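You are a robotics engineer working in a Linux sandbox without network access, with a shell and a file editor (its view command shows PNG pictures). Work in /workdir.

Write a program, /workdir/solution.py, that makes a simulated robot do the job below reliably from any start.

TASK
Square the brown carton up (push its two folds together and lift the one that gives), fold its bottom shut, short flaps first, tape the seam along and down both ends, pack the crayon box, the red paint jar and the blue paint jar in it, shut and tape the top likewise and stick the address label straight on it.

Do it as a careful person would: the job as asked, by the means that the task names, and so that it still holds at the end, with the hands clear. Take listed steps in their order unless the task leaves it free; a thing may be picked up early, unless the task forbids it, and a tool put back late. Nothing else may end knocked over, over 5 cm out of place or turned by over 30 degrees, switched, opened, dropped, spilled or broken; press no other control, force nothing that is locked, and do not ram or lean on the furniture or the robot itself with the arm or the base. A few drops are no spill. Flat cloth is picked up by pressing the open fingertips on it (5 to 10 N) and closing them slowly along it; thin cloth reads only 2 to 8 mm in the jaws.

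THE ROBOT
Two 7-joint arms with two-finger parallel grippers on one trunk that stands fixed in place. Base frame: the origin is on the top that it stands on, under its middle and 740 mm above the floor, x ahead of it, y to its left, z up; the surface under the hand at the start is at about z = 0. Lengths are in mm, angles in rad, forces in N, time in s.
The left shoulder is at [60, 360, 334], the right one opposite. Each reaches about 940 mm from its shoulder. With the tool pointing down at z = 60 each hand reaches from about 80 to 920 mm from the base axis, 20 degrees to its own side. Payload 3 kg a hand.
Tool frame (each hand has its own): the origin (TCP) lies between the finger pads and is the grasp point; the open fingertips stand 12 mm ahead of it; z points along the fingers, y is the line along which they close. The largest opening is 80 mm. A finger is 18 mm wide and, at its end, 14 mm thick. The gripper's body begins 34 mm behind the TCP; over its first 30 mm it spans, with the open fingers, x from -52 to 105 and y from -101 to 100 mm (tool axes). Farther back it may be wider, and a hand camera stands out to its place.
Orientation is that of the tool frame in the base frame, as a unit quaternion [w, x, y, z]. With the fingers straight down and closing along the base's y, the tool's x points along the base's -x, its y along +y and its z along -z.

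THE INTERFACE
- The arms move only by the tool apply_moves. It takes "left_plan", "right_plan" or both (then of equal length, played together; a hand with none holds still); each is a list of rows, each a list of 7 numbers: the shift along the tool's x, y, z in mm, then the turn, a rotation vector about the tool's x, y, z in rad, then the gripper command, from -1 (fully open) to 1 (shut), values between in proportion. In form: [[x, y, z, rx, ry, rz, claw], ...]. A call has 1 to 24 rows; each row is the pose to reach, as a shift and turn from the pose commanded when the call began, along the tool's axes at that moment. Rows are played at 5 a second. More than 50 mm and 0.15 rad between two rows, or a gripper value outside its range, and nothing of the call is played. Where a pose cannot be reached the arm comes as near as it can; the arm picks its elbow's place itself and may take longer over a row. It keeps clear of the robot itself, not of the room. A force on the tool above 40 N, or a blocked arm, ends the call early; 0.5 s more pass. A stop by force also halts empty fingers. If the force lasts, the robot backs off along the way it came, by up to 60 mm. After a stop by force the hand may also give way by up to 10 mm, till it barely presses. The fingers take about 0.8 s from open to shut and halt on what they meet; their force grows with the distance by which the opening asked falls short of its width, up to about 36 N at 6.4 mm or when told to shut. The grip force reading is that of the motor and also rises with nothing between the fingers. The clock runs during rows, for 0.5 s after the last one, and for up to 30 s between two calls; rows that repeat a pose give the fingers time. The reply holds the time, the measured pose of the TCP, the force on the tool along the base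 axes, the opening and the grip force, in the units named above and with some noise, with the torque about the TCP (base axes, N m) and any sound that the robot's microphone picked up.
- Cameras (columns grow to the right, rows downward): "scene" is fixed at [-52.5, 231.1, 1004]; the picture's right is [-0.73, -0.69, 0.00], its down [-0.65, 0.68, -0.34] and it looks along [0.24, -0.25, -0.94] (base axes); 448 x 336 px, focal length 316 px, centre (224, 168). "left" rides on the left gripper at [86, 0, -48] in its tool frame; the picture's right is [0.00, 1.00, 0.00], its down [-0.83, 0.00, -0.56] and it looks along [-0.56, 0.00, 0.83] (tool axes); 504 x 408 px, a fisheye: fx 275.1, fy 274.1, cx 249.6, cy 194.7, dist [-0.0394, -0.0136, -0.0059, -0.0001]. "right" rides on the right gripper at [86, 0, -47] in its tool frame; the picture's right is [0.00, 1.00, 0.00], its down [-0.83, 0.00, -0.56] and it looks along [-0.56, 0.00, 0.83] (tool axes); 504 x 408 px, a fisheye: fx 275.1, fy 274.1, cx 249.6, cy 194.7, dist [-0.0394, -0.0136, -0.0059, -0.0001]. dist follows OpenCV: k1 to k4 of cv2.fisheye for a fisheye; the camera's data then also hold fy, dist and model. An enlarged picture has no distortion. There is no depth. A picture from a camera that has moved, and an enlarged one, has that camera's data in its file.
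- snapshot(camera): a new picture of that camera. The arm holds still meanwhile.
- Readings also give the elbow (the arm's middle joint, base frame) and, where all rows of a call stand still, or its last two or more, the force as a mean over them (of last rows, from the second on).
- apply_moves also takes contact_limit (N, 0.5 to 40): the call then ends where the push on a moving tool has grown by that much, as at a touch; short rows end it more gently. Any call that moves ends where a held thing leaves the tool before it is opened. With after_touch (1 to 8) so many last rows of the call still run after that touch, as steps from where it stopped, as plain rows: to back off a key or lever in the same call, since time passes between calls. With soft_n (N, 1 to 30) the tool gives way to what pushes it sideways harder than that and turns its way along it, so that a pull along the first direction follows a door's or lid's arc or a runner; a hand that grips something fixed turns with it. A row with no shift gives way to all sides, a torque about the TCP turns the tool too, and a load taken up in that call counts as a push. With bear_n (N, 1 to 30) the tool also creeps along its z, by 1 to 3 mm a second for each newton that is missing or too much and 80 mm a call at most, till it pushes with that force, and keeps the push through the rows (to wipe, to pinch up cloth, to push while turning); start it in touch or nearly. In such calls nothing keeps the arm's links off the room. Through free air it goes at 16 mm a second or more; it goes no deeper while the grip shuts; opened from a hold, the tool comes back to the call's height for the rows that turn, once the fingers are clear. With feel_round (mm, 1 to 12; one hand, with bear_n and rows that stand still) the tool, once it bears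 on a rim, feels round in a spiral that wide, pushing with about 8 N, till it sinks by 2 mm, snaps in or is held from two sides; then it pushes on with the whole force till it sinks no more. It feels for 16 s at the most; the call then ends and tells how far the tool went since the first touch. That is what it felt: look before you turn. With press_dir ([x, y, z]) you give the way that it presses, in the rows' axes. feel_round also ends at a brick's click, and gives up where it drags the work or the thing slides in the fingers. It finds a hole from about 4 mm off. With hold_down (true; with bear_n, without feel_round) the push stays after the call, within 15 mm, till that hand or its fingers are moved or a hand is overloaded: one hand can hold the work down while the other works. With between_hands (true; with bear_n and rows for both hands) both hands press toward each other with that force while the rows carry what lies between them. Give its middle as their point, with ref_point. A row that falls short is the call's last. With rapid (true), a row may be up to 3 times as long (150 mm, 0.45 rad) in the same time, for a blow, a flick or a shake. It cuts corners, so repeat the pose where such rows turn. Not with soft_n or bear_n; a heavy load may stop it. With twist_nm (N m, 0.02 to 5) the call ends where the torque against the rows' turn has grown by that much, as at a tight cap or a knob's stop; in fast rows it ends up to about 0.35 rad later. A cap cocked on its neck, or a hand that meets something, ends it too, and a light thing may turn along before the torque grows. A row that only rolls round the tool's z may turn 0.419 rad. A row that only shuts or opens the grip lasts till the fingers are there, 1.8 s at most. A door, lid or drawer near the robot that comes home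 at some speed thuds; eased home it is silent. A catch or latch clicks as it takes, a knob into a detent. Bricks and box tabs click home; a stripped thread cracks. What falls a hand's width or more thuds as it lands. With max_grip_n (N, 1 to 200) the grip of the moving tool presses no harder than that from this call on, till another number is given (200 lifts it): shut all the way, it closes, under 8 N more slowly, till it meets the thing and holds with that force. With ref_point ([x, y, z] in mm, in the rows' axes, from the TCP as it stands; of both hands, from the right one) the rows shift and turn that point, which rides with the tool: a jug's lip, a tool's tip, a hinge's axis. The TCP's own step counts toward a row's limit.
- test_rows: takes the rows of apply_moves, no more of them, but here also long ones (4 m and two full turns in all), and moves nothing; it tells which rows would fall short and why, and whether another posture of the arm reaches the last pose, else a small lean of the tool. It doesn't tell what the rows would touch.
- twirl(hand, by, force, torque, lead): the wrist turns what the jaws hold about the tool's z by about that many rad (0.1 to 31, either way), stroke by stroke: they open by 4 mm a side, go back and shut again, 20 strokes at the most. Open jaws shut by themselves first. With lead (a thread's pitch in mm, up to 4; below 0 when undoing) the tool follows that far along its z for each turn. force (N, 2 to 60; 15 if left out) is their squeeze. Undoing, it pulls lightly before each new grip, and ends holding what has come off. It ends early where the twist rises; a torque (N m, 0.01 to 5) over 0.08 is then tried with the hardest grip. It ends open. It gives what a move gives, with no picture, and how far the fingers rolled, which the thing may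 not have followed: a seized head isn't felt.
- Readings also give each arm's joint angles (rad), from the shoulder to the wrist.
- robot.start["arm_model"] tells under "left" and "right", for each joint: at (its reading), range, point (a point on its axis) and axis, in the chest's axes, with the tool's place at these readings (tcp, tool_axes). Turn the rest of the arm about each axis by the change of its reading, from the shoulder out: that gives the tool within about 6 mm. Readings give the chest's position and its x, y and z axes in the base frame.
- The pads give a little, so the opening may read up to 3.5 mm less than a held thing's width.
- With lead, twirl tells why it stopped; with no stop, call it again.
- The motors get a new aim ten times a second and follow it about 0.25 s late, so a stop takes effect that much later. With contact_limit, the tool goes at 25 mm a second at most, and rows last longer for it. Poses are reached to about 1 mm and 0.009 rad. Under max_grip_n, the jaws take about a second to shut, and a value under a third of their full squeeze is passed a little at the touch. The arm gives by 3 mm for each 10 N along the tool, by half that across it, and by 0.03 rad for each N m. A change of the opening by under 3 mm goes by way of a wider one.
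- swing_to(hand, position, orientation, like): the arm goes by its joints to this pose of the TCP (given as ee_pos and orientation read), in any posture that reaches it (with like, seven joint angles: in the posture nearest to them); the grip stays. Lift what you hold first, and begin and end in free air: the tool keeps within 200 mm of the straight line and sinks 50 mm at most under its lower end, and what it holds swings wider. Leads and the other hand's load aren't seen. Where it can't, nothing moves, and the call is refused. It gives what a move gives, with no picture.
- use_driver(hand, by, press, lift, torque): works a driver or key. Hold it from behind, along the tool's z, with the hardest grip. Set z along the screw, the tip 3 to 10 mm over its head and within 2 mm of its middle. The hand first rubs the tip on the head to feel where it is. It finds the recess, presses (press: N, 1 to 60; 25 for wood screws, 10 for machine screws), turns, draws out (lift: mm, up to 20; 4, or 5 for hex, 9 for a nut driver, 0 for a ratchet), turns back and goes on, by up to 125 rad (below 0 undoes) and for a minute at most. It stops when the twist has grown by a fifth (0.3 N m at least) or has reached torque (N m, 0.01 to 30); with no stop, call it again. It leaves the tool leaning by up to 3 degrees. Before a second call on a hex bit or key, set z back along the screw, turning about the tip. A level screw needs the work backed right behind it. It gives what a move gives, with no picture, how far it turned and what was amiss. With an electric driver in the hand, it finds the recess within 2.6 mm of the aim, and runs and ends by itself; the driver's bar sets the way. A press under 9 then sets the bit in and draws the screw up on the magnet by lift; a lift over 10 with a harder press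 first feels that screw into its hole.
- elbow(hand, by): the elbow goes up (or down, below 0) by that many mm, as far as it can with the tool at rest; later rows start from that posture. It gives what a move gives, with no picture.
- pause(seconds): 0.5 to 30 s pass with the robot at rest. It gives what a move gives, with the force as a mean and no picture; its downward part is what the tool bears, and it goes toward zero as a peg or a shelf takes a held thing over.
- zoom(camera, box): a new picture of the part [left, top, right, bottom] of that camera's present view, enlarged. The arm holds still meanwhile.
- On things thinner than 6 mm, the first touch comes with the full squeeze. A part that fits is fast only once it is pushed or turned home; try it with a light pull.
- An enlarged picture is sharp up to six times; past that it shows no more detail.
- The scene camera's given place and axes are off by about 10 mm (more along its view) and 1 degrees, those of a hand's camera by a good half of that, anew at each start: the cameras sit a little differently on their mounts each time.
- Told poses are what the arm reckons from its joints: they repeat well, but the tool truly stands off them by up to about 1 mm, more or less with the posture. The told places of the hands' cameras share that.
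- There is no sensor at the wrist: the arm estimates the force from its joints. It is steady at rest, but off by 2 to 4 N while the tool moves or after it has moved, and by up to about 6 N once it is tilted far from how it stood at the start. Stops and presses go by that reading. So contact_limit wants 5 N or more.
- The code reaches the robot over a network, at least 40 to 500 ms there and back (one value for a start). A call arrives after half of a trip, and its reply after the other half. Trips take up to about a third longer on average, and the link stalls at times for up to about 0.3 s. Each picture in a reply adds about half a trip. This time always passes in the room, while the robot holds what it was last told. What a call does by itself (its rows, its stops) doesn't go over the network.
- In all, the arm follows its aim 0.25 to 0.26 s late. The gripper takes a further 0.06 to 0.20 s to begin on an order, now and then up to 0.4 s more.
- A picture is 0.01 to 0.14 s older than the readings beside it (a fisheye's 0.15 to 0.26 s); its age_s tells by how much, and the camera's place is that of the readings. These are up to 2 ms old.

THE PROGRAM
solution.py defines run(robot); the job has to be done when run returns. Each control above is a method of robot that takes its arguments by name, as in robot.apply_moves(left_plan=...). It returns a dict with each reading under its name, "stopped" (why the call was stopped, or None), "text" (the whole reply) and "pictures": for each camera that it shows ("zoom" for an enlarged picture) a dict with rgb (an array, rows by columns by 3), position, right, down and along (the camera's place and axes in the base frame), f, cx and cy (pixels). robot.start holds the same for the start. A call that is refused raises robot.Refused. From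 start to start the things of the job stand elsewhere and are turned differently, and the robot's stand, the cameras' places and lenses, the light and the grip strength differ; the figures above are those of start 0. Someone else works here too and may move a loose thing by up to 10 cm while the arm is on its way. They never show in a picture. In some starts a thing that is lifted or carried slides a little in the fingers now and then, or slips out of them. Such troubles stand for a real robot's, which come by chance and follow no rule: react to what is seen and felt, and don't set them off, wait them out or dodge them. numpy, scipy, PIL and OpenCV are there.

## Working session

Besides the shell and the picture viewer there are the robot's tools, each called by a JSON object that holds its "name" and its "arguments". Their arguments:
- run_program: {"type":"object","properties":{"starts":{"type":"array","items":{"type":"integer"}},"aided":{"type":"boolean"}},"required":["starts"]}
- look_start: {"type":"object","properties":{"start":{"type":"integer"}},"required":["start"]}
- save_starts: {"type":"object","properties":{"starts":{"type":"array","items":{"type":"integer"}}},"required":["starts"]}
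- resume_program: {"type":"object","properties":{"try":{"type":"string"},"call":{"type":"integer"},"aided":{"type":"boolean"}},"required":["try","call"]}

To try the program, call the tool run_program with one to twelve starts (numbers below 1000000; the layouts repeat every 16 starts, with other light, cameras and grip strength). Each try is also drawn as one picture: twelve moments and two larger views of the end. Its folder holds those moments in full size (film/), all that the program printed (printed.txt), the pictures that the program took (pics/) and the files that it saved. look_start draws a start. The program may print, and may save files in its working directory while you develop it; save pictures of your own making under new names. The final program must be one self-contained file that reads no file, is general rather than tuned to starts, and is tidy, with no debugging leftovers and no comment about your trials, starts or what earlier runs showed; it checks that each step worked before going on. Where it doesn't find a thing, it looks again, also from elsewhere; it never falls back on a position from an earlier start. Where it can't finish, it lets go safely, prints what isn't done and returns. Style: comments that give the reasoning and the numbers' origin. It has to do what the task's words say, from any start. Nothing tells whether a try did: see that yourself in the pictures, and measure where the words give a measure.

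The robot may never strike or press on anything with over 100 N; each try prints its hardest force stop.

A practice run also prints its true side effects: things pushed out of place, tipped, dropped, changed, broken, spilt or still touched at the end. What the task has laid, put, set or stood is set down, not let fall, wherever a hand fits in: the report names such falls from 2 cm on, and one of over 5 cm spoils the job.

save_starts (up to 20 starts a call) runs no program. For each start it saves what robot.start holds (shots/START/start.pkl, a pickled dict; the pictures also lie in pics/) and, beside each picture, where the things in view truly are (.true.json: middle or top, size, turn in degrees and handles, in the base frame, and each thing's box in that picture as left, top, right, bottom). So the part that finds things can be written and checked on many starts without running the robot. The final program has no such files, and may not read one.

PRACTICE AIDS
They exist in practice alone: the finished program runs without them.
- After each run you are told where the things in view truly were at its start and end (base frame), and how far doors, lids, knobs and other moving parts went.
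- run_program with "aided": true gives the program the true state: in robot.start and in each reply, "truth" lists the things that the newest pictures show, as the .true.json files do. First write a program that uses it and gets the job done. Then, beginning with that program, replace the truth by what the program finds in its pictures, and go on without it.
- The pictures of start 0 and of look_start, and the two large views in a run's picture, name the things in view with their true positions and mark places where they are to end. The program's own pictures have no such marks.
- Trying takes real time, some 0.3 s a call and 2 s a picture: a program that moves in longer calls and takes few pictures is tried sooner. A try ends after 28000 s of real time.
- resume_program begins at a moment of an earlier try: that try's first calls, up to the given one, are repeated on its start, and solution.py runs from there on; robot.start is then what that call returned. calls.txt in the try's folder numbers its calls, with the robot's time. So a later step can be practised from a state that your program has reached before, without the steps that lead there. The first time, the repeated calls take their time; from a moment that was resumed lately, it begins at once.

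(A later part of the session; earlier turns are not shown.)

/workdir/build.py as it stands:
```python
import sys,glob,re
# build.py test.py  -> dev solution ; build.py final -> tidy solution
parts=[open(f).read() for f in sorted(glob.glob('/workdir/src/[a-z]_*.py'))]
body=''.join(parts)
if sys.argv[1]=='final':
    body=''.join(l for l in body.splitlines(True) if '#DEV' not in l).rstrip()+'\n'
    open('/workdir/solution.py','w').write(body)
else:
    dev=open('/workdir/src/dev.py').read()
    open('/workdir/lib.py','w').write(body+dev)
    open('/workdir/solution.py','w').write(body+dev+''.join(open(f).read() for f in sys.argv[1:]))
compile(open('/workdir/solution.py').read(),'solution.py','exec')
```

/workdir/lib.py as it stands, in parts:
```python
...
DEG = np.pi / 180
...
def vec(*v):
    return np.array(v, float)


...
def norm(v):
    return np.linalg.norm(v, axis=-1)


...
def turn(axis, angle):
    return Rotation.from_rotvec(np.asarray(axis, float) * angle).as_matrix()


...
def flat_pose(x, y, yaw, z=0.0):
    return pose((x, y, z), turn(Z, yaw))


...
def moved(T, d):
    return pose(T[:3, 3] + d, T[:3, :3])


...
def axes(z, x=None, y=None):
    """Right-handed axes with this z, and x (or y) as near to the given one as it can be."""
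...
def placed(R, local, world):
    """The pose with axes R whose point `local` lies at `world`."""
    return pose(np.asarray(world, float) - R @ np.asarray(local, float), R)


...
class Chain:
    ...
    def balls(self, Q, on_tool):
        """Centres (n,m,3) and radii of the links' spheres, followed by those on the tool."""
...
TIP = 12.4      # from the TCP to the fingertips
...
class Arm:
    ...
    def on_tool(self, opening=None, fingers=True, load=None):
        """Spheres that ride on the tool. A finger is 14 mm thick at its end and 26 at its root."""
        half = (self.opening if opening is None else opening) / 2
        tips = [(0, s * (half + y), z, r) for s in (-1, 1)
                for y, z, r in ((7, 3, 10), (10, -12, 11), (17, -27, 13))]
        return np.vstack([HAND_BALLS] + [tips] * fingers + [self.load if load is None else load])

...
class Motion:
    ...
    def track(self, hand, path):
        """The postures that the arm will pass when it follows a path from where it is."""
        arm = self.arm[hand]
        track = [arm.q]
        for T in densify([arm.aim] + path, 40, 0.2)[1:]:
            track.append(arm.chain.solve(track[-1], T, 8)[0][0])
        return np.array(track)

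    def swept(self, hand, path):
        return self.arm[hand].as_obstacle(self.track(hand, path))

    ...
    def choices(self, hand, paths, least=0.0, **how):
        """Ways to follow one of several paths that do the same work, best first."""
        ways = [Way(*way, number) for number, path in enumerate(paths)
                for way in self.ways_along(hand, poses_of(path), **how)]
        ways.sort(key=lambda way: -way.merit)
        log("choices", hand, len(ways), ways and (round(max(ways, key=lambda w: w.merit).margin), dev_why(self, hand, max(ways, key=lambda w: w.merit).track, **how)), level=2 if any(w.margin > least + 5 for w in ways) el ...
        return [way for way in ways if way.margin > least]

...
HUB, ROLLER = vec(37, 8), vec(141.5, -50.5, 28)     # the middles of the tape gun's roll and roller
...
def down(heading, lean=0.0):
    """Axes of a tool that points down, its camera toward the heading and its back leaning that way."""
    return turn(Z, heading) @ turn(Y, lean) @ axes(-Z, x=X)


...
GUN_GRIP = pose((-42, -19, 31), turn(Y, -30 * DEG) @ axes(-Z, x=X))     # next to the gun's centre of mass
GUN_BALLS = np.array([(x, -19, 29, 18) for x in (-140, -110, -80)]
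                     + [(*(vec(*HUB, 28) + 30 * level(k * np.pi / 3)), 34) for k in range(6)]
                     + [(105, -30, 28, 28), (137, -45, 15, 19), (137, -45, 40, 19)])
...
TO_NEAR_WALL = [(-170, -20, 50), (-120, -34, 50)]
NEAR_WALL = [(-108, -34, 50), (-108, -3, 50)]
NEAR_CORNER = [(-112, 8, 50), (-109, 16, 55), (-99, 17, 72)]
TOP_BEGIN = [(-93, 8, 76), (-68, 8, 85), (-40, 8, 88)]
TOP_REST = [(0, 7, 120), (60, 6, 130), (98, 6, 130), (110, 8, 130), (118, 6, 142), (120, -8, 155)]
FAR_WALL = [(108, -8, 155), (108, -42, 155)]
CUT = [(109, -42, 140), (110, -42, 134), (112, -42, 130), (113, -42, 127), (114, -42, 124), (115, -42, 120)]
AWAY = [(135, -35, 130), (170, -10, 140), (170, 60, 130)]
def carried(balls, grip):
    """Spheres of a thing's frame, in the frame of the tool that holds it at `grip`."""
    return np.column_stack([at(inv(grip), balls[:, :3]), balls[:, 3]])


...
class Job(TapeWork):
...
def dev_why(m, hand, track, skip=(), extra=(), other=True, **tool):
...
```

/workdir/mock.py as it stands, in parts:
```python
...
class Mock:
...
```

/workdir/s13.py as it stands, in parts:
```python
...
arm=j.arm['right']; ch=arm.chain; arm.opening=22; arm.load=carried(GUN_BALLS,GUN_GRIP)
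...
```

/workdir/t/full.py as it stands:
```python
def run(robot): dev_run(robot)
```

```bash
cd /workdir && for s in 16 20 22 25 26 29 31; do python3 lg.py 055_start$s 1 | grep -E "==|choices left|leant|FAILED|take label" | cut -c1-130 | uniq | head -14; done
```

```text
== runs/055_start16
151 s5 choices left 175 (-7 extra0@(2, 6)/3)
152 s5 choices left 57 (-10 extra0@(2, 11)/3)
152 s5 FAILED the left hand found no way to [ 524. -129.  214.] tape > lay_tape > travel
197 s5 choices left 174 (-8 extra0@(2, 7)/3)
198 s5 choices left 57 (-11 extra0@(2, 11)/3)
198 s5 FAILED the left hand found no way to [ 524. -129.  214.] tape > lay_tape > travel
242 s5 choices left 176 (-9 extra0@(2, 6)/3)
243 s5 choices left 61 (-12 extra0@(1, 11)/3)
243 s5 FAILED the left hand found no way to [ 525. -127.  214.] tape > lay_tape > travel
288 s5 choices left 175 (-3 extra0@(2, 6)/3)
289 s5 choices left 52 (-4 extra0@(0, 8)/3)
293 s5 TEXT the left forearm leant on something, up to 23 N
294 s5 TEXT the left forearm leant on something, up to 24 N
== runs/055_start20
154 s5 choices left 170 (-13 extra0@(2, 7)/3)
155 s5 choices left 58 (-14 extra0@(0, 6)/3)
155 s5 FAILED the left hand found no way to [ 524. -125.  214.] tape > lay_tape > travel
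200 s5 choices left 171 (-13 extra0@(2, 6)/3)
201 s5 choices left 58 (-15 extra0@(1, 11)/3)
201 s5 FAILED the left hand found no way to [ 525. -125.  214.] tape > lay_tape > travel
247 s5 choices left 169 (-12 extra0@(2, 6)/3)
248 s5 choices left 57 (-14 extra0@(1, 11)/3)
248 s5 FAILED the left hand found no way to [ 526. -124.  214.] tape > lay_tape > travel
293 s5 choices left 174 (-16 extra0@(2, 7)/3)
294 s5 choices left 58 (-16 extra0@(1, 11)/3)
294 s5 FAILED the left hand found no way to [ 526. -123.  214.] tape > lay_tape > travel
== runs/055_start22
151 s5 choices left 173 (-15 extra0@(2, 7)/3)
152 s5 choices left 57 (-17 extra0@(1, 11)/3)
152 s5 FAILED the left hand found no way to [ 521. -125.  214.] tape > lay_tape > travel
196 s5 choices left 172 (-16 extra0@(2, 6)/3)
197 s5 choices left 59 (-16 extra0@(0, 6)/3)
197 s5 FAILED the left hand found no way to [ 521. -125.  214.] tape > lay_tape > travel
242 s5 choices left 173 (-10 extra0@(2, 6)/3)
243 s5 choices left 57 (-14 extra0@(1, 11)/3)
243 s5 FAILED the left hand found no way to [ 522. -123.  214.] tape > lay_tape > travel
296 s5 choices left 220 (-56 extra0@(2, 12)/3)
297 s5 choices left 75 (-65 extra0@(2, 14)/3)
297 s5 FAILED the left hand found no way to [496.  42. 214.] tape > lay_tape > travel
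== runs/055_start25
152 s5 choices left 170 (-4 extra0@(0, 8)/3)
153 s5 choices left 58 (-3 extra0@(2, 11)/3)
157 s5 TEXT the left forearm leant on something, up to 14 N
158 s5 TEXT the left forearm leant on something, up to 29 N
165 s5 TEXT the left forearm leant on something, up to 33 N
165 s5 FAILED a move was stopped (row 13 (right hand): the force on the tool passed its limit at 43 N (the readings are from after
477 s14 take label 3.90
478 s14 FAILED the jaws missed the label stick_label > take
485 s14 take label 3.70
486 s14 FAILED the jaws missed the label stick_label > take
493 s14 take label 3.70
494 s14 FAILED the jaws missed the label stick_label > take
501 s14 take label 3.90
== runs/055_start26
152 s5 choices left 169 (-6 extra0@(2, 7)/3)
153 s5 choices left 56 (-5 extra0@(2, 6)/3)
158 s5 TEXT the left forearm leant on something, up to 25 N
159 s5 TEXT the left forearm leant on something, up to 28 N
167 s5 TEXT the left forearm leant on something, up to 28 N
167 s5 FAILED a move was stopped (row 14 (right hand): the force on the tool passed its limit at 55 N (the readings are from after
168 s5 TEXT the left forearm leant on something, up to 11 N
216 s5 TEXT the left forearm leant on something, up to 13 N
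217 s5 TEXT the left forearm leant on something, up to 16 N
225 s5 TEXT the left forearm leant on something, up to 11 N
226 s5 TEXT the left forearm leant on something, up to 5 N
227 s5 TEXT the left forearm leant on something, up to 4 N
380 s11 FAILED a move was stopped (the arm fell short) shut_flaps > fold > move_both
== runs/055_start29
150 s5 choices left 175 (-8 extra0@(2, 6)/3)
151 s5 choices left 57 (-13 extra0@(1, 11)/3)
151 s5 FAILED the left hand found no way to [ 524. -128.  214.] tape > lay_tape > travel
205 s5 choices left 170 (-9 extra0@(2, 6)/3)
206 s5 choices left 59 (-11 extra0@(2, 11)/3)
206 s5 FAILED the left hand found no way to [ 525. -127.  214.] tape > lay_tape > travel
251 s5 choices left 169 (-14 extra0@(2, 7)/3)
252 s5 choices left 59 (-14 extra0@(1, 11)/3)
252 s5 FAILED the left hand found no way to [ 528. -126.  214.] tape > lay_tape > travel
297 s5 choices left 172 (-14 extra0@(2, 6)/3)
298 s5 choices left 58 (-14 extra0@(0, 6)/3)
298 s5 FAILED the left hand found no way to [ 530. -125.  214.] tape > lay_tape > travel
== runs/055_start31
154 s5 choices left 171 (-8 extra0@(2, 7)/3)
155 s5 choices left 57 (-14 extra0@(1, 11)/3)
155 s5 FAILED the left hand found no way to [ 522. -121.  214.] tape > lay_tape > travel
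200 s5 choices left 169 (-6 extra0@(2, 7)/3)
201 s5 choices left 58 (-9 extra0@(0, 8)/3)
201 s5 FAILED the left hand found no way to [ 524. -120.  214.] tape > lay_tape > travel
246 s5 choices left 168 (-8 extra0@(0, 8)/3)
247 s5 choices left 55 (-11 extra0@(2, 11)/3)
247 s5 FAILED the left hand found no way to [ 523. -118.  214.] tape > lay_tape > travel
293 s5 choices left 172 (-8 extra0@(0, 8)/3)
294 s5 choices left 57 (-12 extra0@(1, 11)/3)
294 s5 FAILED the left hand found no way to [ 524. -116.  214.] tape > lay_tape > travel
```

```bash
cd /workdir; sed -n 60,95p src/c_motion.py; cat s14.py; cat m.sh; cat mock.py | head -80
```

```text
        mast = np.column_stack([np.maximum(25 - heights / 4, -165), 0 * heights, heights])
        self.frame = [Balls(mast, np.where(heights > 850, 100.0, 24.0)), Post((0, 0), 50, 0, 90),
                      Block((-150, -32, 75), (72, 32, 112))]
        for arm in self.arm.values():
            foot = arm.chain.shoulder * (1, 1, 0)
            self.frame += [Post(foot, 74, 0, 140), Block((-155, -95, 0), (-35, 95, 90), pose(foot))]

    # -------------------------------------------------------------- planning

    def clearance(self, hand, Q, skip=(), extra=(), other=True, **tool):
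        """Least distance (mm) of each posture from the table, the robot and the things."""
        arm = self.arm[hand]
        P, r = arm.chain.balls(Q, arm.on_tool(**tool))
        near_shoulder, beyond_elbow = 8, 17     # counts of Chain's spheres, from the foot out
        own = norm(P[:, beyond_elbow:, None] - P[:, None, :near_shoulder])
        least = (own - r[beyond_elbow:, None] - r[:near_shoulder]).min((1, 2))
        P, r = P[:, near_shoulder - 2:], r[near_shoulder - 2:]
        shapes = self.frame + self.room + self.unseen + list(extra) + [self.arm[OTHER[hand]].as_obstacle()] * other
        shapes += [thing for thing in self.things if thing not in skip]
        free = P[..., 2]
        for shape in shapes:
            free = np.minimum(free, shape.distance(P))
        return np.minimum(least, (free - r).min(1))

    def ways_along(self, hand, path, **how):
        """Ways for the arm to follow a path of tool poses: their joint tracks, margins and merits.
        A margin is the least clearance in mm, and no more than 100 mm for each radian left to a
        joint's stop. Tracks of low agility have little merit: the real arm strays from them."""
        arm = self.arm[hand]
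        chain = arm.chain
        seeds = np.vstack([arm.q, self.random.uniform(chain.low, chain.high, (100, 7))])
        tracks = chain.all_postures(path[0], seeds)[:, None]
        for T in densify(path, 30, 0.15)[1:]:
            if len(tracks):
                Q, error = chain.solve(tracks[:, -1], T, 5)
                smooth = (error < 0.5) & (np.abs(Q - tracks[:, -1]).max(1) < 0.55)
from s13 import *
def ev(top,way):
    w=j.choices('right',[poses(top,way)],-99,other=False)
    return f'{w[0].margin:.0f}/{ch.agility(w[0].track).min():.0f}' if w else '-'
lib.log=lambda *a,**k:0
for x,y in ((460,-145),(475,-135)):
    for yaw in (100,104,108):
        print(x,y,yaw,[ev(flat_pose(x,y,yaw*DEG,z),[(-170,h,50)]+ALL[1:]) for z in (169,100) for h in (60,10,-43)],flush=True)
#!/bin/bash
# m.sh starts... : mock, show only warnings
printf '%s\n' "$@" | OMP_NUM_THREADS=1 xargs -P2 -I{} sh -c "python3 mock.py {} > v/mock{}.txt 2>&1"
for s in "$@"; do echo "== $s"; grep -e choices -e " place " -e FAILED -e CRASH -e Error -e DONE -e 'no look' -e STEP v/mock$s.txt | awk '/STEP/{st=$3;next}{$1="s" st; print}' | sed -E 's/choices (left|right) [0-9]+ /\1 /' | uniq | cut -c1-120 | tr '\n' ';'; echo; done
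import sys,pickle,runpy,numpy as np
from scipy.spatial.transform import Rotation
import lib
from lib import *
from tr import truth
class Mock:
    class Refused(Exception): pass
    def __init__(s,start):
        s.start=pickle.load(open(f'/workdir/shots/{start}/start.pkl','rb')); s.tr=truth(start); s.start['truth']=s.tr
        s.a={h:Arm(h,s.start) for h in OTHER}; s.t=0; s.n=0; s.trace=[]
    def rep(s,stopped=None):
        r={'stopped':stopped,'t':round(s.t,1),'text':'','pictures':{}}; s.n+=1
        for h,a in s.a.items():
            T=a.chain.tool_pose(a.q)
            r.update({h+'_ee_pos':T[:3,3],h+'_orientation':np.roll(Rotation.from_matrix(T[:3,:3]).as_quat(),1),h+'_joint angles':a.q,h+'_ft_force':[0,0,0],h+'_moment':[0,0,0],h+'_grip_width':a.opening})
        return r
    def swing_to(s,hand,position,orientation,like=None):
        a=s.a[hand]; a.aim=pose(position,Rotation.from_quat(np.roll(orientation,-1)).as_matrix())
        a.q=a.chain.solve(np.array(like),a.aim,20)[0][0]; s.t+=1.5; return s.rep()
    def apply_moves(s,left_plan=None,right_plan=None,**k):
        for h,p in (('left',left_plan),('right',right_plan)):
            if p is None: continue
            a=s.a[h]; A=a.aim; assert 1<=len(p)<=24
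            for row in p:
                T=A@pose(row[:3],turn(row[3:6],1)); d=gap(T,a.aim); assert d[0]<=50.01 and d[1]<=0.1501,d
                a.aim=T; a.q=a.chain.solve(a.q,T,8)[0][0]; a.opening=(1-row[6])*40
            n=len(p)
        s.t+=n/5+.5
        return s.rep('the force on the tool changed by as much as was asked' if k.get('contact_limit',99)<=6 else None)
    def pause(s,seconds): s.t+=seconds; return s.rep()
    def snapshot(s,camera): r=s.rep(); r['pictures']={camera:s.start['pictures'][camera]}; return r
    def zoom(s,camera,box): r=s.rep(); r['pictures']={'zoom':s.start['pictures']['scene']}; return r
if __name__=='__main__':
    m=Mock(int(sys.argv[1]))
    if len(sys.argv)>2:
        import re
        for line in ''.join(open(f'runs/{r}_start{sys.argv[1]}/log.txt').read() for r in sys.argv[2:]).splitlines():
            k=re.search(r'(?:rows|swing) (left|right).* q \[(.*?)\]',line)
            if k: a=m.a[k[1]]; a.q=np.array(k[2].split(),float); a.aim=a.chain.tool_pose(a.q)
        m.start.update({k:v for k,v in m.rep().items() if k!='pictures'})
    g=runpy.run_path('/workdir/solution.py'); g['run'].__globals__['MOCK']=True
    g['run'](m); print('mock ok',m.t,'s',m.n,'calls')
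```

```bash
cd /workdir && for s in 14 16 17 20 22 25 26 29 31; do python3 lg.py 055_start$s 1 | grep -E "spot carton" | awk '$2=="s3"||$2=="s4"||$2=="s5"||$2=="s13"' | awk '{k=$2; if(c[k]++<2) printf "%s %s %s %s | ", $2,$8,$9,$10} END{print ""}'; done; python3 lg.py 055_start14 2 428 446 | grep -E "left|rolled" | cut -c1-200
```

```text
s3 [474.2 -202.6] 87.6 | s4 [464.8 -146.5] 104.9 | s4 [464.8 -148.0] 103.7 | s5 [464.5 -148.0] 98.9 | s5 [468.3 -149.0] 101.8 | s13 [463.5 -146.8] 104.3 | s13 [466.8 -147.9] 105.3 | 
s3 [474.6 -190.3] 88.4 | s4 [466.0 -145.2] 104.0 | s4 [464.5 -146.2] 103.5 | s5 [464.8 -148.5] 98.2 | s5 [464.3 -147.5] 98.3 | s13 [466.5 -147.7] 102.9 | s13 [467.0 -145.9] 103.3 | 
s3 [471.3 -197.0] 83.2 | s4 [467.0 -145.2] 105.3 | s4 [463.8 -147.0] 104.8 | s5 [464.0 -147.2] 100.1 | s5 [466.6 -146.8] 100.1 | 
s3 [470.4 -186.1] 88.4 | s4 [465.0 -142.8] 103.8 | s4 [463.8 -141.8] 103.3 | s5 [464.2 -142.8] 97.2 | s5 [464.2 -142.8] 97.2 | 
s3 [474.2 -198.5] 90.2 | s4 [464.8 -140.2] 102.7 | s4 [462.2 -138.8] 102.4 | s5 [460.8 -142.8] 96.5 | s5 [460.5 -142.2] 96.4 | 
s3 [472.0 -185.9] 87.1 | s4 [465.2 -142.5] 104.2 | s4 [462.7 -140.2] 103.6 | s5 [463.2 -146.0] 98.7 | s5 [465.5 -147.5] 100.9 | s13 [464.5 -148.0] 103.3 | s13 [468.0 -148.9] 105.7 | 
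s3 [475.7 -195.8] 88.1 | s4 [467.8 -145.2] 105.0 | s4 [466.3 -145.5] 103.2 | s5 [466.8 -147.7] 98.8 | s5 [468.2 -149.5] 100.4 | 
s3 [474.4 -182.8] 87.8 | s4 [465.2 -143.5] 104.2 | s4 [463.7 -145.0] 104.1 | s5 [464.0 -146.2] 97.8 | s5 [464.2 -146.2] 98.0 | 
s3 [474.4 -190.8] 87.9 | s4 [462.8 -141.0] 104.0 | s4 [463.0 -139.3] 103.5 | s5 [462.0 -140.0] 97.5 | s5 [462.0 -139.0] 97.5 | 
432 s rolled (-99 17 72) [-98.1 0.04 17.4] [0.46 0.19 -1.20] (rip)
434 s rolled (-40 8 88) [-38.0 -0.95 12.0] [1.21 -0.51 11.9] (rip rip)
434 s choices left 161 (15 extra0@(1, 39)/3)
435 s rows left t 976.0 [523.5 -121.1 145.1] err [-0.02 0.07 -0.21] 0.00 F [-0.80 -0.10 -2.00] w 70.0 q [0.32 0.88 0.51 1.35 0.10 1.34 -2.21] None
435 s choices left 49 (15 extra0@(1, 39)/3)
436 s swing left [518.9 -123.0 178.5] q [0.24 0.87 0.63 1.33 0.02 1.40 -2.14] off 0.00 None
437 s swing left [523.3 -121.4 145.5] q [0.07 1.05 0.90 1.35 -0.26 1.35 -2.01] off 0.01 None
438 s rows left t 980.9 [523.4 -121.1 114.9] err [-0.12 0.07 3.59] 0.00 F [-1.00 1.70 8.40] w 70.0 q [0.09 1.09 0.88 1.35 -0.27 1.31 -2.03] None
441 s rolled (120 -8 155) [120.1 -0.61 -9.46] [2.64 -1.81 -1.40] (rip rip rip rip rip)
443 s rolled (108 -42 155) [114.1 0.62 -44.4] [11.1 0.90 -0.80] (rip)
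```

```bash
cd /workdir && cat s13.py | head -30; python3 build.py t/full.py; cat > s17.py <<'E'
import lib,pickle,itertools
from lib import *
from mock import Mock
lib.log=lambda *a,**k:0
j=Job(Mock(14)); j.things=[]
A=j.arm['right']; L=j.arm['left']; A.load=carried(GUN_BALLS,GUN_GRIP); A.opening=A.width=22; L.opening=L.width=70
def poses(top,way): return [top @ placed(turn(Y, a * DEG) @ axes(Y, x=X), ROLLER, vec(s, 0, z)) @ GUN_GRIP for s,z,a in way]
first=TO_NEAR_WALL + NEAR_WALL + NEAR_CORNER + TOP_BEGIN
def setup(top,second):
    w=j.choices('right',[poses(top,first+second)],-99,other=False)[0]
    A.q=w.track[0]; A.aim=poses(top,first)[0]
    A.q=j.track('right',poses(top,first))[-1]; A.aim=poses(top,first)[-1]
    return w.margin,j.swept('right',poses(top,second))
def edge(top,s,head,lean,y=-65):
    E=top @ placed(down((-90+head)*DEG, lean * DEG), (9, 0, TIP), (s, y, 0)); return [moved(E,Z*30),moved(E,-Z*4)]
if __name__=='__main__':
  for x,y,yaw in ((464,-146,98),(464,-146,104),(464,-146,110),(464,-170,104),(450,-146,108)):
    top=flat_pose(x,y,yaw*DEG,169)
    m,sw=setup(top,TOP_REST+FAR_WALL+CUT+AWAY[:1]); out=[]
    for s,lean in itertools.product((-30,10,50),(24,34,44)):
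        w=j.choices('left',[edge(top,s,0,lean)],-99,other=False,extra=[sw])
        b=max(w,key=lambda w:w.margin) if w else None
        out.append(f'{s},{lean}:{b.margin:.0f}{dev_why(j,"left",b.track,extra=[sw],other=False).split("@")[0][:1]}' if b else '-')
    print(x,y,yaw,round(m),' '.join(out),flush=True)
E
python3 s17.py
```

```text
import lib,sys
from lib import *
from mock import Mock
lib.MOCK=True
j=Job(Spy(Mock(0)))
arm=j.arm['right']; ch=arm.chain; arm.opening=22; arm.load=carried(GUN_BALLS,GUN_GRIP)
j.leaflet.T=LEAFLET_ASIDE; j.things=[j.leaflet]
def jac(Q):
    R,t=ch.links(Q); Rt,pt=ch.tools(R,t)
    a=(R@ch.axis[...,None])[...,0]; p=(R@ch.point[...,None])[...,0]+t
    return np.concatenate([np.cross(a,pt[:,None]-p),300*a],-1)
def sig(Q): return np.linalg.svd(jac(Q),compute_uv=False)[:,-1]
def poses(top,way,grip=GUN_GRIP): return [top@placed(turn(Y,a*DEG)@axes(Y,x=X),ROLLER,vec(s,0,z))@grip for s,z,a in way]
ALL=TO_NEAR_WALL+NEAR_WALL+TOP_BEGIN+TOP_REST+FAR_WALL+CUT+AWAY
if __name__=='__main__':
  for z,yaw in ((169,105),(100,111)):
    top=flat_pose(460,-148,yaw*DEG,z)
    for way in (ALL,ALL[1:]):
        S=j.random.uniform(ch.low,ch.high,(600,7)); S[:,1]=np.abs(S[:,1])
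        tr,mg,me=j.postures('right',poses(top,way),S,other=False)
        print(z,yaw,len(way),len(tr))
        seen=[]
        for k in np.argsort(-mg):
            if any(np.abs(tr[k,0]-s).max()<0.2 for s in seen) or tr[k,0,1]<0: continue
            seen.append(tr[k,0]); s=sig(tr[k])
            print('  ',round(mg[k]),tr[k,0],'sig',round(s.min()),s.argmin(),'maxstep',np.abs(np.diff(tr[k],axis=0)).max().round(2),tr[k,25],dev_why(j,'right',tr[k],other=False))
            if len(seen)>7: break
464 -146 98 24 -30,24:-22e -30,34:-24e - 10,24:-8e 10,34:11e 10,44:-11r 50,24:-5e 50,34:15e 50,44:-5r
464 -146 104 24 -30,24:-6e -30,34:7e -30,44:-17e 10,24:1e 10,34:15e 10,44:-5r 50,24:1e 50,34:15e 50,44:5r
464 -146 110 14 -30,24:1e -30,34:15e -30,44:-10r 10,24:1e 10,34:15e 10,44:3r 50,24:1e 50,34:15e 50,44:17r
464 -170 104 20 -30,24:-7e -30,34:-5e - 10,24:1e 10,34:15e 10,44:-5r 50,24:1e 50,34:15e 50,44:5r
450 -146 108 18 -30,24:1e -30,34:15e -30,44:2r 10,24:1e 10,34:15e 10,44:14r 50,24:1e 50,34:15e 50,44:22e
```

```bash
cd /workdir && cat > s18.py <<'E'
from s17 import *
ql=vec(-0.01,1.18,1.19,1.29,-0.58,1.50,-1.91)
for qr in ([1.39,-0.30,-0.42,2.55,-1.60,1.07,1.48],[1.46,0,-.37,2.3,-1.5,1.2,1.35],[1.52,0.32,-0.32,2.07,-1.35,1.30,1.22],[1.44,0.07,-0.34,2.31,-1.46,1.08,1.54],[1.46,0.15,-0.25,2.12,-1.38,1.22,1.29]):
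    P,r=L.chain.balls(ql,L.on_tool()); Q,s=A.chain.balls(vec(*qr),A.on_tool())
    d=norm(P[0][:,None]-Q[0])-r[:,None]-s
    o=np.argsort(d.ravel())[:4]
    print([(tuple(map(int,np.unravel_index(k,d.shape))),round(d.ravel()[k])) for k in o],len(s))
print(P[0][6:22].round(),r[6:22]); print(Q[0][[17,18,19,20,21,-12,-11,-10]].round())
E
python3 s18.py; ls runs/055_start14/film | head -20; grep -n "^15[2-5]\|^16[01]" runs/055_start14/calls.txt | head
```

```text
[((17, 62), 10), ((17, 63), 11), ((45, 65), 15), ((47, 65), 17)] 74
[((15, 62), 5), ((57, 72), 8), ((58, 72), 9), ((56, 72), 10)] 74
[((12, 62), 33), ((41, 71), 48), ((9, 62), 49), ((41, 65), 50)] 74
[((15, 62), 31), ((41, 65), 33), ((41, 66), 37), ((23, 66), 38)] 74
[((12, 62), 9), ((13, 62), 17), ((14, 62), 20), ((14, 63), 26)] 74
[[ 217.  362.  399.]
 [ 268.  362.  420.]
 [ 309.  311.  455.]
 [ 384.  307.  379.]
 [ 365.  286.  426.]
 [ 345.  266.  473.]
 [ 428.  275.  406.]
 [ 468.  234.  445.]
 [ 488.  189.  434.]
 [ 508.  145.  423.]
 [ 491.   66.  435.]
 [ 498.   -3.  432.]
 [ 528.  -69.  415.]
 [ 581.  -37.  382.]
 [ 609. -113.  331.]
 [ 628. -110.  366.]] [60. 60. 60. 58. 58. 58. 60. 58. 58. 58. 42. 40. 54. 56. 48. 48.]
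[[171.  -9. 439.]
 [193.  44. 391.]
 [219.  81. 445.]
 [254. 152. 391.]
 [217. 160. 404.]
 [398. 193. 401.]
 [403. 171. 381.]
 [408. 149. 361.]]
00_0s.png
01_40s.png
02_108s.png
03_141s.png
04_224s.png
05_300s.png
06_417s.png
07_577s.png
08_742s.png
09_863s.png
10_1010s.png
11_1139s.png
152:152 377.4 s apply_moves
153:153 382.8 s apply_moves
154:154 388.3 s apply_moves
155:155 389.4 s apply_moves
160:160 397.4 s apply_moves
161:161 400.6 s apply_moves
```

```bash
cd /workdir && cat > s18.py <<'E'
from s17 import *
B=GUN_BALLS.copy(); B[0,3]=36; A.load=carried(B,GUN_GRIP)
for x,y,yaw,z in ((464,-146,98,169),(464,-146,104,169),(464,-146,108,169),(450,-146,104,169),(490,-175,104,169),(464,-146,104,100)):
    top=flat_pose(x,y,yaw*DEG,z)
    m,sw=setup(top,TOP_REST+FAR_WALL+CUT+AWAY[:1]); out=[]
    for s,lean in itertools.product((30,50,65),(32,36,40)):
        w=j.choices('left',[edge(top,s,0,lean)],-99,other=False,extra=[sw])
        b=max(w,key=lambda w:w.margin) if w else None
        out.append(f'{s},{lean}:{b.margin:.0f}{dev_why(j,"left",b.track,extra=[sw],other=False).replace("xtra0@","").replace("oom0@","").split("/")[0].replace(" ","")}' if b else '-')
    print(x,y,yaw,z,round(m),' '.join(out),flush=True)
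E
python3 s18.py
```

```text
464 -146 98 169 24 30,32:-3e(2,11) 30,36:4e(2,10) 30,40:4e(2,8) 50,32:3e(1,11) 50,36:11e(1,10) 50,40:9r(0,16) 65,32:4joint@(2,1) 65,36:15joint@(2,1) 65,40:11r(0,16)
464 -146 104 169 24 30,32:12e(1,39) 30,36:18e(1,39) 30,40:13r(0,16) 50,32:12e(1,41) 50,36:18e(1,41) 50,40:18r(0,16) 65,32:12e(1,39) 65,36:18e(1,39) 65,40:21e(0,50)
464 -146 108 169 18 30,32:12e(1,39) 30,36:18e(1,39) 30,40:20r(0,16) 50,32:12e(1,41) 50,36:18e(1,41) 50,40:21e(0,50) 65,32:12e(1,39) 65,36:18e(1,39) 65,40:21e(0,50)
450 -146 104 169 23 30,32:12e(1,39) 30,36:18e(1,39) 30,40:22e(2,53) 50,32:12e(1,41) 50,36:18e(1,41) 50,40:21e(0,50) 65,32:12e(1,39) 65,36:18e(1,39) 65,40:21e(0,50)
490 -175 104 169 17 30,32:4e(1,11) 30,36:1r(0,16) 30,40:-13r(0,16) 50,32:11e(1,11) 50,36:6r(0,16) 50,40:-8r(0,16) 65,32:11e(1,12) 65,36:10r(0,16) 65,40:-4r(0,16)
464 -146 104 100 21 30,32:9e(0,12) 30,36:18e(1,39) 30,40:13r(0,16) 50,32:11e(0,12) 50,36:18e(1,41) 50,40:18r(0,16) 65,32:10e(1,12) 65,36:18e(1,39) 65,40:21e(0,50)
```

```bash
cd /workdir && cat t/e28.py | head -70; grep -v "^  .*TEXT" runs/049_start14/log.txt | cut -c1-190 | sed -n 1,60p
```

```text
def lg(pitch,yaw,x=-33,z=0): return placed(turn(Y,pitch*DEG)@turn(Z,yaw*DEG)@axes(X,x=Y),(0,0,TIP),(x,0,z))
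def run(robot):
    spy,m,L,R=begin(robot)
    def lab(p,cam='right',half=70):
        r=zoom_at(spy,p,half,cam)
        log([ (at(inv(D),t['centre']),t['yaw'],t['tilt'],t['foot_top_z']) for t in r.get('truth',[]) if 'address' in t['name']], L.force, R.force, L.width)
    m.things['gun']=gun_shapes(flat_pose(183,-528,10*DEG)); del m.things['goods']
    C=flat_pose(461,-140,107*DEG,50); D=C@flat_pose(0,37,np.pi,50)
    m.things['carton']=[Block(C,(-104,-74,-50),(104,74,50))]
    F=flat_pose(22,165,0,75); m.things['feeder']=[Block(F,(-45,-32,-2),(0,32,1)),Block(F,(-21,-58,-75),(93,58,0))]
    m.grip('left',24); yaw=25
    p=m.travel('left',[F@lg(38,yaw,*a) for a in ((-58,30),(-55,0),(-33,0),(-31,15),(-22,40),(-5,70),(20,110))],skip=('feeder',))
    m.move('left',*p[1:3],speed=40); m.grip('left',0); m.move('left',*p[3:],speed=40); state(spy,cam='left')
    L.load=np.array([(*at(inv(lg(0,yaw)),(x,y,-2)),12) for x in (-35,0,35) for y in (-22,0,22)])
    m.grip('right',24)
    press=lambda x,z:D@placed(down(0,25*DEG),(9,0,TIP),(x,0,z))
    m.travel('right',[press(110,70),press(30,30),press(30,0)],skip=('carton',))
    p=m.travel('left',[D@lg(45,yaw,45-d,h) for d,h in ((50,95),(50,62),(60,50),(65.5,40),(69,30),(70.5,24))],load=NO_LOAD,least=-5,fingers=False)
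    for T in p[1:]:
        log(m.follow(left=[T],speed=30)); lab(at(D,(10,0,10)))
    log(m.clearance('left',L.q,load=NO_LOAD,fingers=False))
    m.move('right',press(30,30),press(30,6),speed=80); m.move('right',press(30,-5),speed=20); lab(at(D,(10,0,10)),'left'); log(m.clearance('right',R.q,('carton',),fingers=False))
    m.grip('left',12); lab(at(D,(10,0,10)),'left')
    m.move('left',D@lg(45,yaw,-34,30),speed=20); lab(at(D,(10,0,10)),'left')
    m.move('left',D@lg(45,yaw,-60,34),speed=20); lab(at(D,(10,0,10)),'left')
    m.move('left',D@lg(45,yaw,-100,70),speed=60); m.move('right',press(40,60)); lab(at(D,(0,0,0)))
  #1 rows left t 907.0 [518.8 -110.5 191.0] err [-0.10 -0.10 -0.10] 0.00 F [-0.10 0.10 -1.40] w 23.8 q [0.23 0.79 0.58 1.42 0.14 1.36 -2.15] None
  #1 choices left 35 (21 21 21 21)
  #2 swing left [332.6 -234.9 340.7] q [0.78 0.40 0.36 1.53 0.10 1.31 -1.40] off 0.02 None
  #3 swing left [273.4 -59.8 805.6] q [1.12 -0.17 0.07 1.14 -0.24 1.69 -1.36] off 0.05 None
  #4 swing left [295.2 442.9 945.8] q [1.54 -0.71 -0.32 0.72 -0.56 2.09 -1.32] off 0.05 None
  #5 swing left [5.90 239.7 959.8] q [1.42 -0.62 0.25 0.88 -0.19 2.03 -1.00] off 0.04 None
  #6 swing left [-297.0 215.1 820.8] q [1.35 -0.54 0.83 1.06 0.13 1.97 -0.66] off 0.04 None
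  #7 swing left [-472.6 378.3 632.2] q [1.31 -0.43 1.42 1.23 0.42 1.90 -0.30] off 0.01 None
  #8 swing left [-458.2 636.6 503.7] q [1.25 -0.35 1.98 1.41 0.76 1.82 0.04] off 0.01 None
  #9 swing left [-441.5 343.2 427.5] q [1.53 -0.18 1.38 1.82 0.40 1.65 0.41] off 0.00 None
  #10 swing left [-281.8 158.0 261.0] q [1.76 -0.02 0.82 2.24 0.05 1.48 0.79] off 0.04 None
  #11 swing left [-44.9 160.1 111.4] q [2.02 0.16 0.24 2.65 -0.31 1.32 1.17] off 0.06 None
  #12 rows left t 929.7 [-20.0 160.1 82.0] err [-0.14 0.34 0.08] 0.01 F [-1.60 -1.60 0.60] w 23.8 q [1.98 0.23 0.21 2.68 -0.39 1.22 1.20] None
  #13 rows left t 931.0 [-21.9 160.1 88.1] err [-2.04 0.34 6.18] 0.03 F [-4.00 4.30 28.2] w 3.60 q [1.99 0.22 0.22 2.67 -0.39 1.25 1.21] None
  #14 rows left t 935.0 [33.5 160.0 191.5] err [0.36 0.24 -0.42] 0.01 F [-1.30 -1.10 1.30] w 0.30 q [1.91 -0.22 0.20 2.81 -0.38 1.47 0.96] None
#15 STATE  
  #16 rows right t 936.7 [204.1 -613.3 111.2] err [-0.50 -0.10 0.30] 0.00 F [0.70 2.20 0.20] w 23.8 q [-2.06 0.32 0.42 2.66 -2.25 -0.49 -2.68] None
  #16 choices right 36 (40 40 40 40)
  #17 swing right [350.5 -637.0 133.2] q [-1.51 0.14 0.39 2.66 -1.73 -0.22 -2.65] off 0.01 None
  #18 swing right [486.0 -559.6 192.5] q [-0.96 -0.04 0.37 2.65 -1.21 0.04 -2.61] off 0.02 None
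  #19 swing right [544.3 -389.3 258.7] q [-0.39 -0.21 0.32 2.64 -0.74 0.31 -2.54] off 0.02 None
  #20 swing right [506.7 -350.8 212.8] q [-0.21 -0.15 0.24 2.62 -0.03 0.56 -2.39] off 0.06 None
  #21 swing right [456.5 -253.0 184.9] q [0.07 -0.10 0.08 2.61 0.63 0.80 -2.21] off 0.02 None
  #21 choices left 23 (2 2 2 2)
  #22 swing left [-70.9 122.0 212.7] q [2.10 -0.27 0.65 2.89 -0.90 1.35 0.09] off 0.04 None
  #23 swing left [-385.8 156.5 575.9] q [1.97 -0.56 0.94 2.20 -1.16 1.22 -0.15] off 0.04 None
#24 swing left [-482.7 588.9 829.3] q [1.81 -0.31 1.78 1.54 -2.02 1.54 -0.47] off 0.64 None
  #24 choices left 21 (2 2 2 2)
  #25 swing left [-359.3 270.8 1023.1] q [1.54 -0.36 1.24 1.37 -2.25 1.58 -0.32] off 0.08 None
  #26 swing left [-80.9 274.9 1161.3] q [1.07 -0.57 0.68 1.19 -2.26 1.50 -0.09] off 0.08 None
  #27 swing left [2.20 540.3 1179.2] q [0.83 -0.65 0.12 1.01 -2.49 1.53 0.07] off 0.00 None
  #28 swing left [249.5 76.9 1077.1] q [0.64 -0.41 0.45 1.41 -2.00 1.26 -0.14] off 0.06 None
  #29 swing left [328.9 -203.7 677.5] q [0.56 -0.15 0.73 1.82 -1.57 1.04 -0.37] off 0.01 None
  #30 swing left [566.7 -81.3 428.7] q [0.24 0.13 0.67 1.95 -1.51 0.94 -0.43] off 0.02 None
  #31 swing left [494.5 -128.4 261.0] q [0.18 0.30 0.70 2.11 -1.98 0.54 0.04] off 0.02 None
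  #32 swing left [415.3 -140.7 203.2] q [0.18 0.36 0.74 2.18 -2.18 0.38 0.18] off 0.03 None
  #33 rows left t 973.9 [417.0 -139.8 169.7] err [0.18 0.17 -0.25] 0.00 F [-1.30 -0.80 -2.80] w 0.30 q [0.19 0.45 0.74 2.17 -2.27 0.44 0.24] None
#33 None
#35 STATE  back T=90 back wall=91 brown carton [529.0, -117.0, 50.0] yaw -73.0 tilt 90; front T=91 left T=98 left wall=89 right T=96 right wall=89
#35 (([21.8 -1.05 33.0] -164.0 47 (99.0 166.0))) [-1.30 -0.80 -2.80] [-2.80 0.80 2.00] 0.30
  #36 rows left t 975.8 [414.0 -130.2 158.1] err [0.10 0.21 0.15] 0.00 F [-0.60 -1.60 -1.90] w 0.30 q [0.18 0.45 0.74 2.20 -2.33 0.46 0.29] None
#36 None
#38 STATE  back T=90 back wall=91 brown carton [529.0, -117.0, 50.0] yaw -73.0 tilt 90; front T=91 left T=98 left wall=89 right T=96 right wall=89
#38 (([16.5 -1.50 27.0] -164.0 36 (99.0 154.0))) [-0.60 -1.60 -1.90] [-2.70 0.50 1.80] 0.30
  #39 rows left t 977.4 [411.9 -124.9 147.8] err [-0.39 0.25 -0.15] 0.00 F [-0.20 -0.70 -1.90] w 0.30 q [0.17 0.47 0.74 2.21 -2.37 0.47 0.32] None
#39 None
#41 STATE  back T=90 back wall=91 brown carton [529.0, -117.0, 50.0] yaw -73.0 tilt 90; front T=91 left T=98 left wall=89 right T=96 right wall=89
#41 (([14.3 -1.87 22.0] -164.0 27 (99.0 144.0))) [-0.20 -0.70 -1.90] [-2.40 0.20 2.20] 0.30
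  #42 rows left t 979.1 [411.2 -121.4 138.3] err [-0.06 0.40 0.35] 0.00 F [-0.20 -0.80 -1.10] w 0.30 q [0.17 0.49 0.74 2.22 -2.40 0.49 0.34] None
#42 None
#44 STATE  back T=90 back wall=91 brown carton [529.0, -117.0, 50.0] yaw -73.0 tilt 90; front T=91 left T=98 left wall=89 right T=96 right wall=89
#44 (([11.1 -1.95 17.0] -164.0 20 (99.0 134.0))) [-0.20 -0.80 -1.10] [-2.30 -0.20 2.20] 0.30
  #45 rows left t 980.8 [411.1 -120.1 131.8] err [0.27 0.26 -0.15] 0.00 F [-0.40 -1.10 -0.30] w 0.30 q [0.17 0.50 0.74 2.22 -2.41 0.51 0.35] None
#45 None
#47 STATE  back T=90 back wall=91 brown carton [529.0, -117.0, 50.0] yaw -73.0 tilt 90; front T=91 left T=98 left wall=89 right T=96 right wall=89
#47 (([10.4 -0.70 14.0] -164.0 12 (99.0 128.0))) [-0.40 -1.10 -0.30] [-2.30 0.30 1.90] 0.30
#47 [2.58]
  #48 rows right t 983.6 [432.7 -176.6 121.3] err [-0.84 0.12 0.26] 0.00 F [-0.80 0.40 4.40] w 23.8 q [0.19 0.07 0.19 2.63 0.86 0.57 -2.25] None
  #49 rows right t 985.0 [433.8 -176.9 115.0] err [0.26 -0.18 4.96] 0.00 F [-2.60 0.80 18.4] w 24.4 q [0.19 0.09 0.19 2.62 0.86 0.56 -2.26] None
#51 STATE  back T=90 back wall=91 brown carton [529.0, -117.0, 50.0] yaw -73.0 tilt 90; front T=91 left T=98 left wall=89 right T=96 right wall=89
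```

```bash
cd /workdir && for s in 14 16 17 20 22 25 26; do grep -h "rows left" runs/055_start$s/log.txt | grep -oE " w -?0\.[0-9]+" | sort | uniq -c | tr '\n' ' '; echo; done; python3 lg.py 055_start17 0 | cut -c1-200 | tail -22;  python3 lg.py 055_start3 1 66 100 | cut -c1-220
```

```text
     12  w 0.00 
     12  w 0.00 
     19  w 0.00 
      4  w 0.00 
      4  w 0.00 
     12  w 0.00 
     18  w 0.00 
191 s5 tape -1 (2.30 2.40 2.20 2.10 2.20 2.20 2.20 2.20)
191 s5 tape -1 (2.20 2.30 2.40 2.40 2.40 2.40 2.40 2.50 2.40 2.40 2.40 2.40 2.20 2.00 1.60 1.40 1.10 0.90 0.70 0.60 0.50 0.50 0.50 0.60 0.90)
191 s6 place [420.0 -212.0] 114.0 5.52
191 s6 place [450.0 -212.0] 114.0 -5.98
309 s11 lie (0.93 0.74 1.79 1.99)
318 s11 TEXT left hand out of reach, approached as far as the arm can: row 6 (row 6: the arm would meet the robot's body; short by 9.0 mm and 0.0 rad)
318 s11 rows right t 693.0 [584.3 -202.6 122.4] err [14.4 6.73 0.09] 0.00 F [-1.70 -3.20 2.20] w 0.00 q [0.18 0.41 0.03 2.08 0.42 0.89 -2.08] the arm fell short
318 s11 FAILED a move was stopped (the arm fell short) shut_flaps > fold > move_both
333 s11 lie (1.25 1.02 1.76 1.91)
340 s11 TEXT left hand out of reach, approached as far as the arm can: row 6 (row 6: the arm would meet the robot's body; short by 9.0 mm and 0.0 rad)
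340 s11 rows right t 741.6 [584.3 -200.7 123.0] err [14.3 6.46 0.69] 0.00 F [-0.10 -2.30 4.30] w 0.00 q [0.17 0.41 0.04 2.08 0.42 0.89 -2.08] the arm fell short
340 s11 FAILED a move was stopped (the arm fell short) shut_flaps > fold > move_both
355 s11 lie (1.02 0.83 1.70 1.82)
361 s11 spot carton 16 sup 0.92 [420.5 -254.5] 113.9 moved 3.95 ERR [3.20 -1.42] 0.06 z 50.0 tilt 90
362 s11 TEXT left hand out of reach, approached as far as the arm can: row 6 (row 6: the arm would meet the robot's body; short by 9.0 mm and 0.0 rad)
362 s11 rows right t 790.8 [586.6 -207.4 122.5] err [15.0 6.78 0.19] 0.00 F [-0.40 -2.70 2.80] w 0.00 q [0.14 0.41 0.06 2.08 0.41 0.89 -2.07] the arm fell short
362 s11 FAILED a move was stopped (the arm fell short) shut_flaps > fold > move_both
377 s11 lie (1.07 1.08 1.81 1.90)
384 s11 TEXT left hand out of reach, approached as far as the arm can: row 6 (row 6: the arm would meet the robot's body; short by 8.0 mm and 0.0 rad)
384 s11 rows right t 839.5 [586.3 -203.3 122.9] err [14.6 6.61 0.59] 0.00 F [1.60 -2.40 2.10] w 0.00 q [0.18 0.41 0.03 2.07 0.42 0.89 -2.09] the arm fell short
384 s11 FAILED a move was stopped (the arm fell short) shut_flaps > fold > move_both
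384 s11 CRASH  >  > shut_flaps:elif self.fold("long", 94, 47, 12, contact_limit=1 > fold:self.move_both(**{h: chosen[h][:3] for h in OTHER} > move_both:raise Failed(f"a move was stopped ({stopped})") 
== runs/055_start3
66 s span 330.6 [-2.80 19.5 2.20]
71 s3 STEP 3 stand it bottom up clock 175.5 real 387 cpu 46
71 s3 place [465.0 -145.0] 104.0 6
84 s3 walls 71
84 s3 spot carton 16 sup 0.92 [477.2 -202.5] 89.9 moved 7.91 ERR [0.01 -1.31] 1.06 z 2.00
87 s3 squeeze 1.50 5.83
88 s3 rows left t 214.8 [461.1 -32.8 154.7] err [1.42 -2.86 0.53] 0.08 F [2.80 -0.10 0.90] w 60.0 q [1.29 0.56 -0.84 2.15 1.56 1.42 -1.50] row 23 (right hand): the force on the tool passed its limit at 47 N (the readings
88 s3 rows right t 214.8 [519.6 -258.1 170.6] err [6.48 -8.50 16.6] 0.11 F [-0.30 -1.10 6.50] w 60.7 q [-1.15 0.83 1.20 2.14 -0.04 1.20 -1.43] row 23 (right hand): the force on the tool passed its limit at 47 N (the read
89 s3 rows left t 215.9 [460.7 -30.0 154.3] err [-14.8 61.5 -22.0] 1.48 F [2.00 0.90 1.20] w 60.0 q [1.27 0.57 -0.83 2.14 1.55 1.45 -1.47] row 3 (right hand): the force on the tool passed its limit at 56 N (the readings 
89 s3 rows right t 215.9 [521.4 -254.7 171.2] err [43.0 61.3 1.40] 1.45 F [-0.20 -2.20 8.50] w 59.5 q [-1.11 0.84 1.18 2.09 -0.03 1.25 -1.39] row 3 (right hand): the force on the tool passed its limit at 56 N (the readin
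89 s3 FAILED a move was stopped (row 3 (right hand): the force on the tool passed its limit at 56 N (the readings are from after the stop) stand_bottom_up > bring_to_taping > carry > lead > move_both
91 s3 place [465.0 -145.0] 104.0 5.36
91 s3 place [477.0 -145.0] 104.0 5.36
91 s3 place [477.0 -160.0] 104.0 5.36
91 s3 place [490.0 -155.0] 104.0 -1.80
91 s3 place [490.0 -175.0] 104.0 -1.80
96 s3 swing left [482.4 -82.2 157.9] q [1.63 0.55 -0.93 2.17 1.81 0.83 -2.09] off 0.72 stopped (left hand): the force on the tool passed its limit at 42 N (the readings are from after the stop)
98 s3 swing left [480.2 -88.3 160.2] q [1.67 0.55 -0.93 2.18 1.85 0.75 -2.18] off 0.15 stopped (left hand): the force on the tool passed its limit at 46 N (the readings are from after the stop)
```

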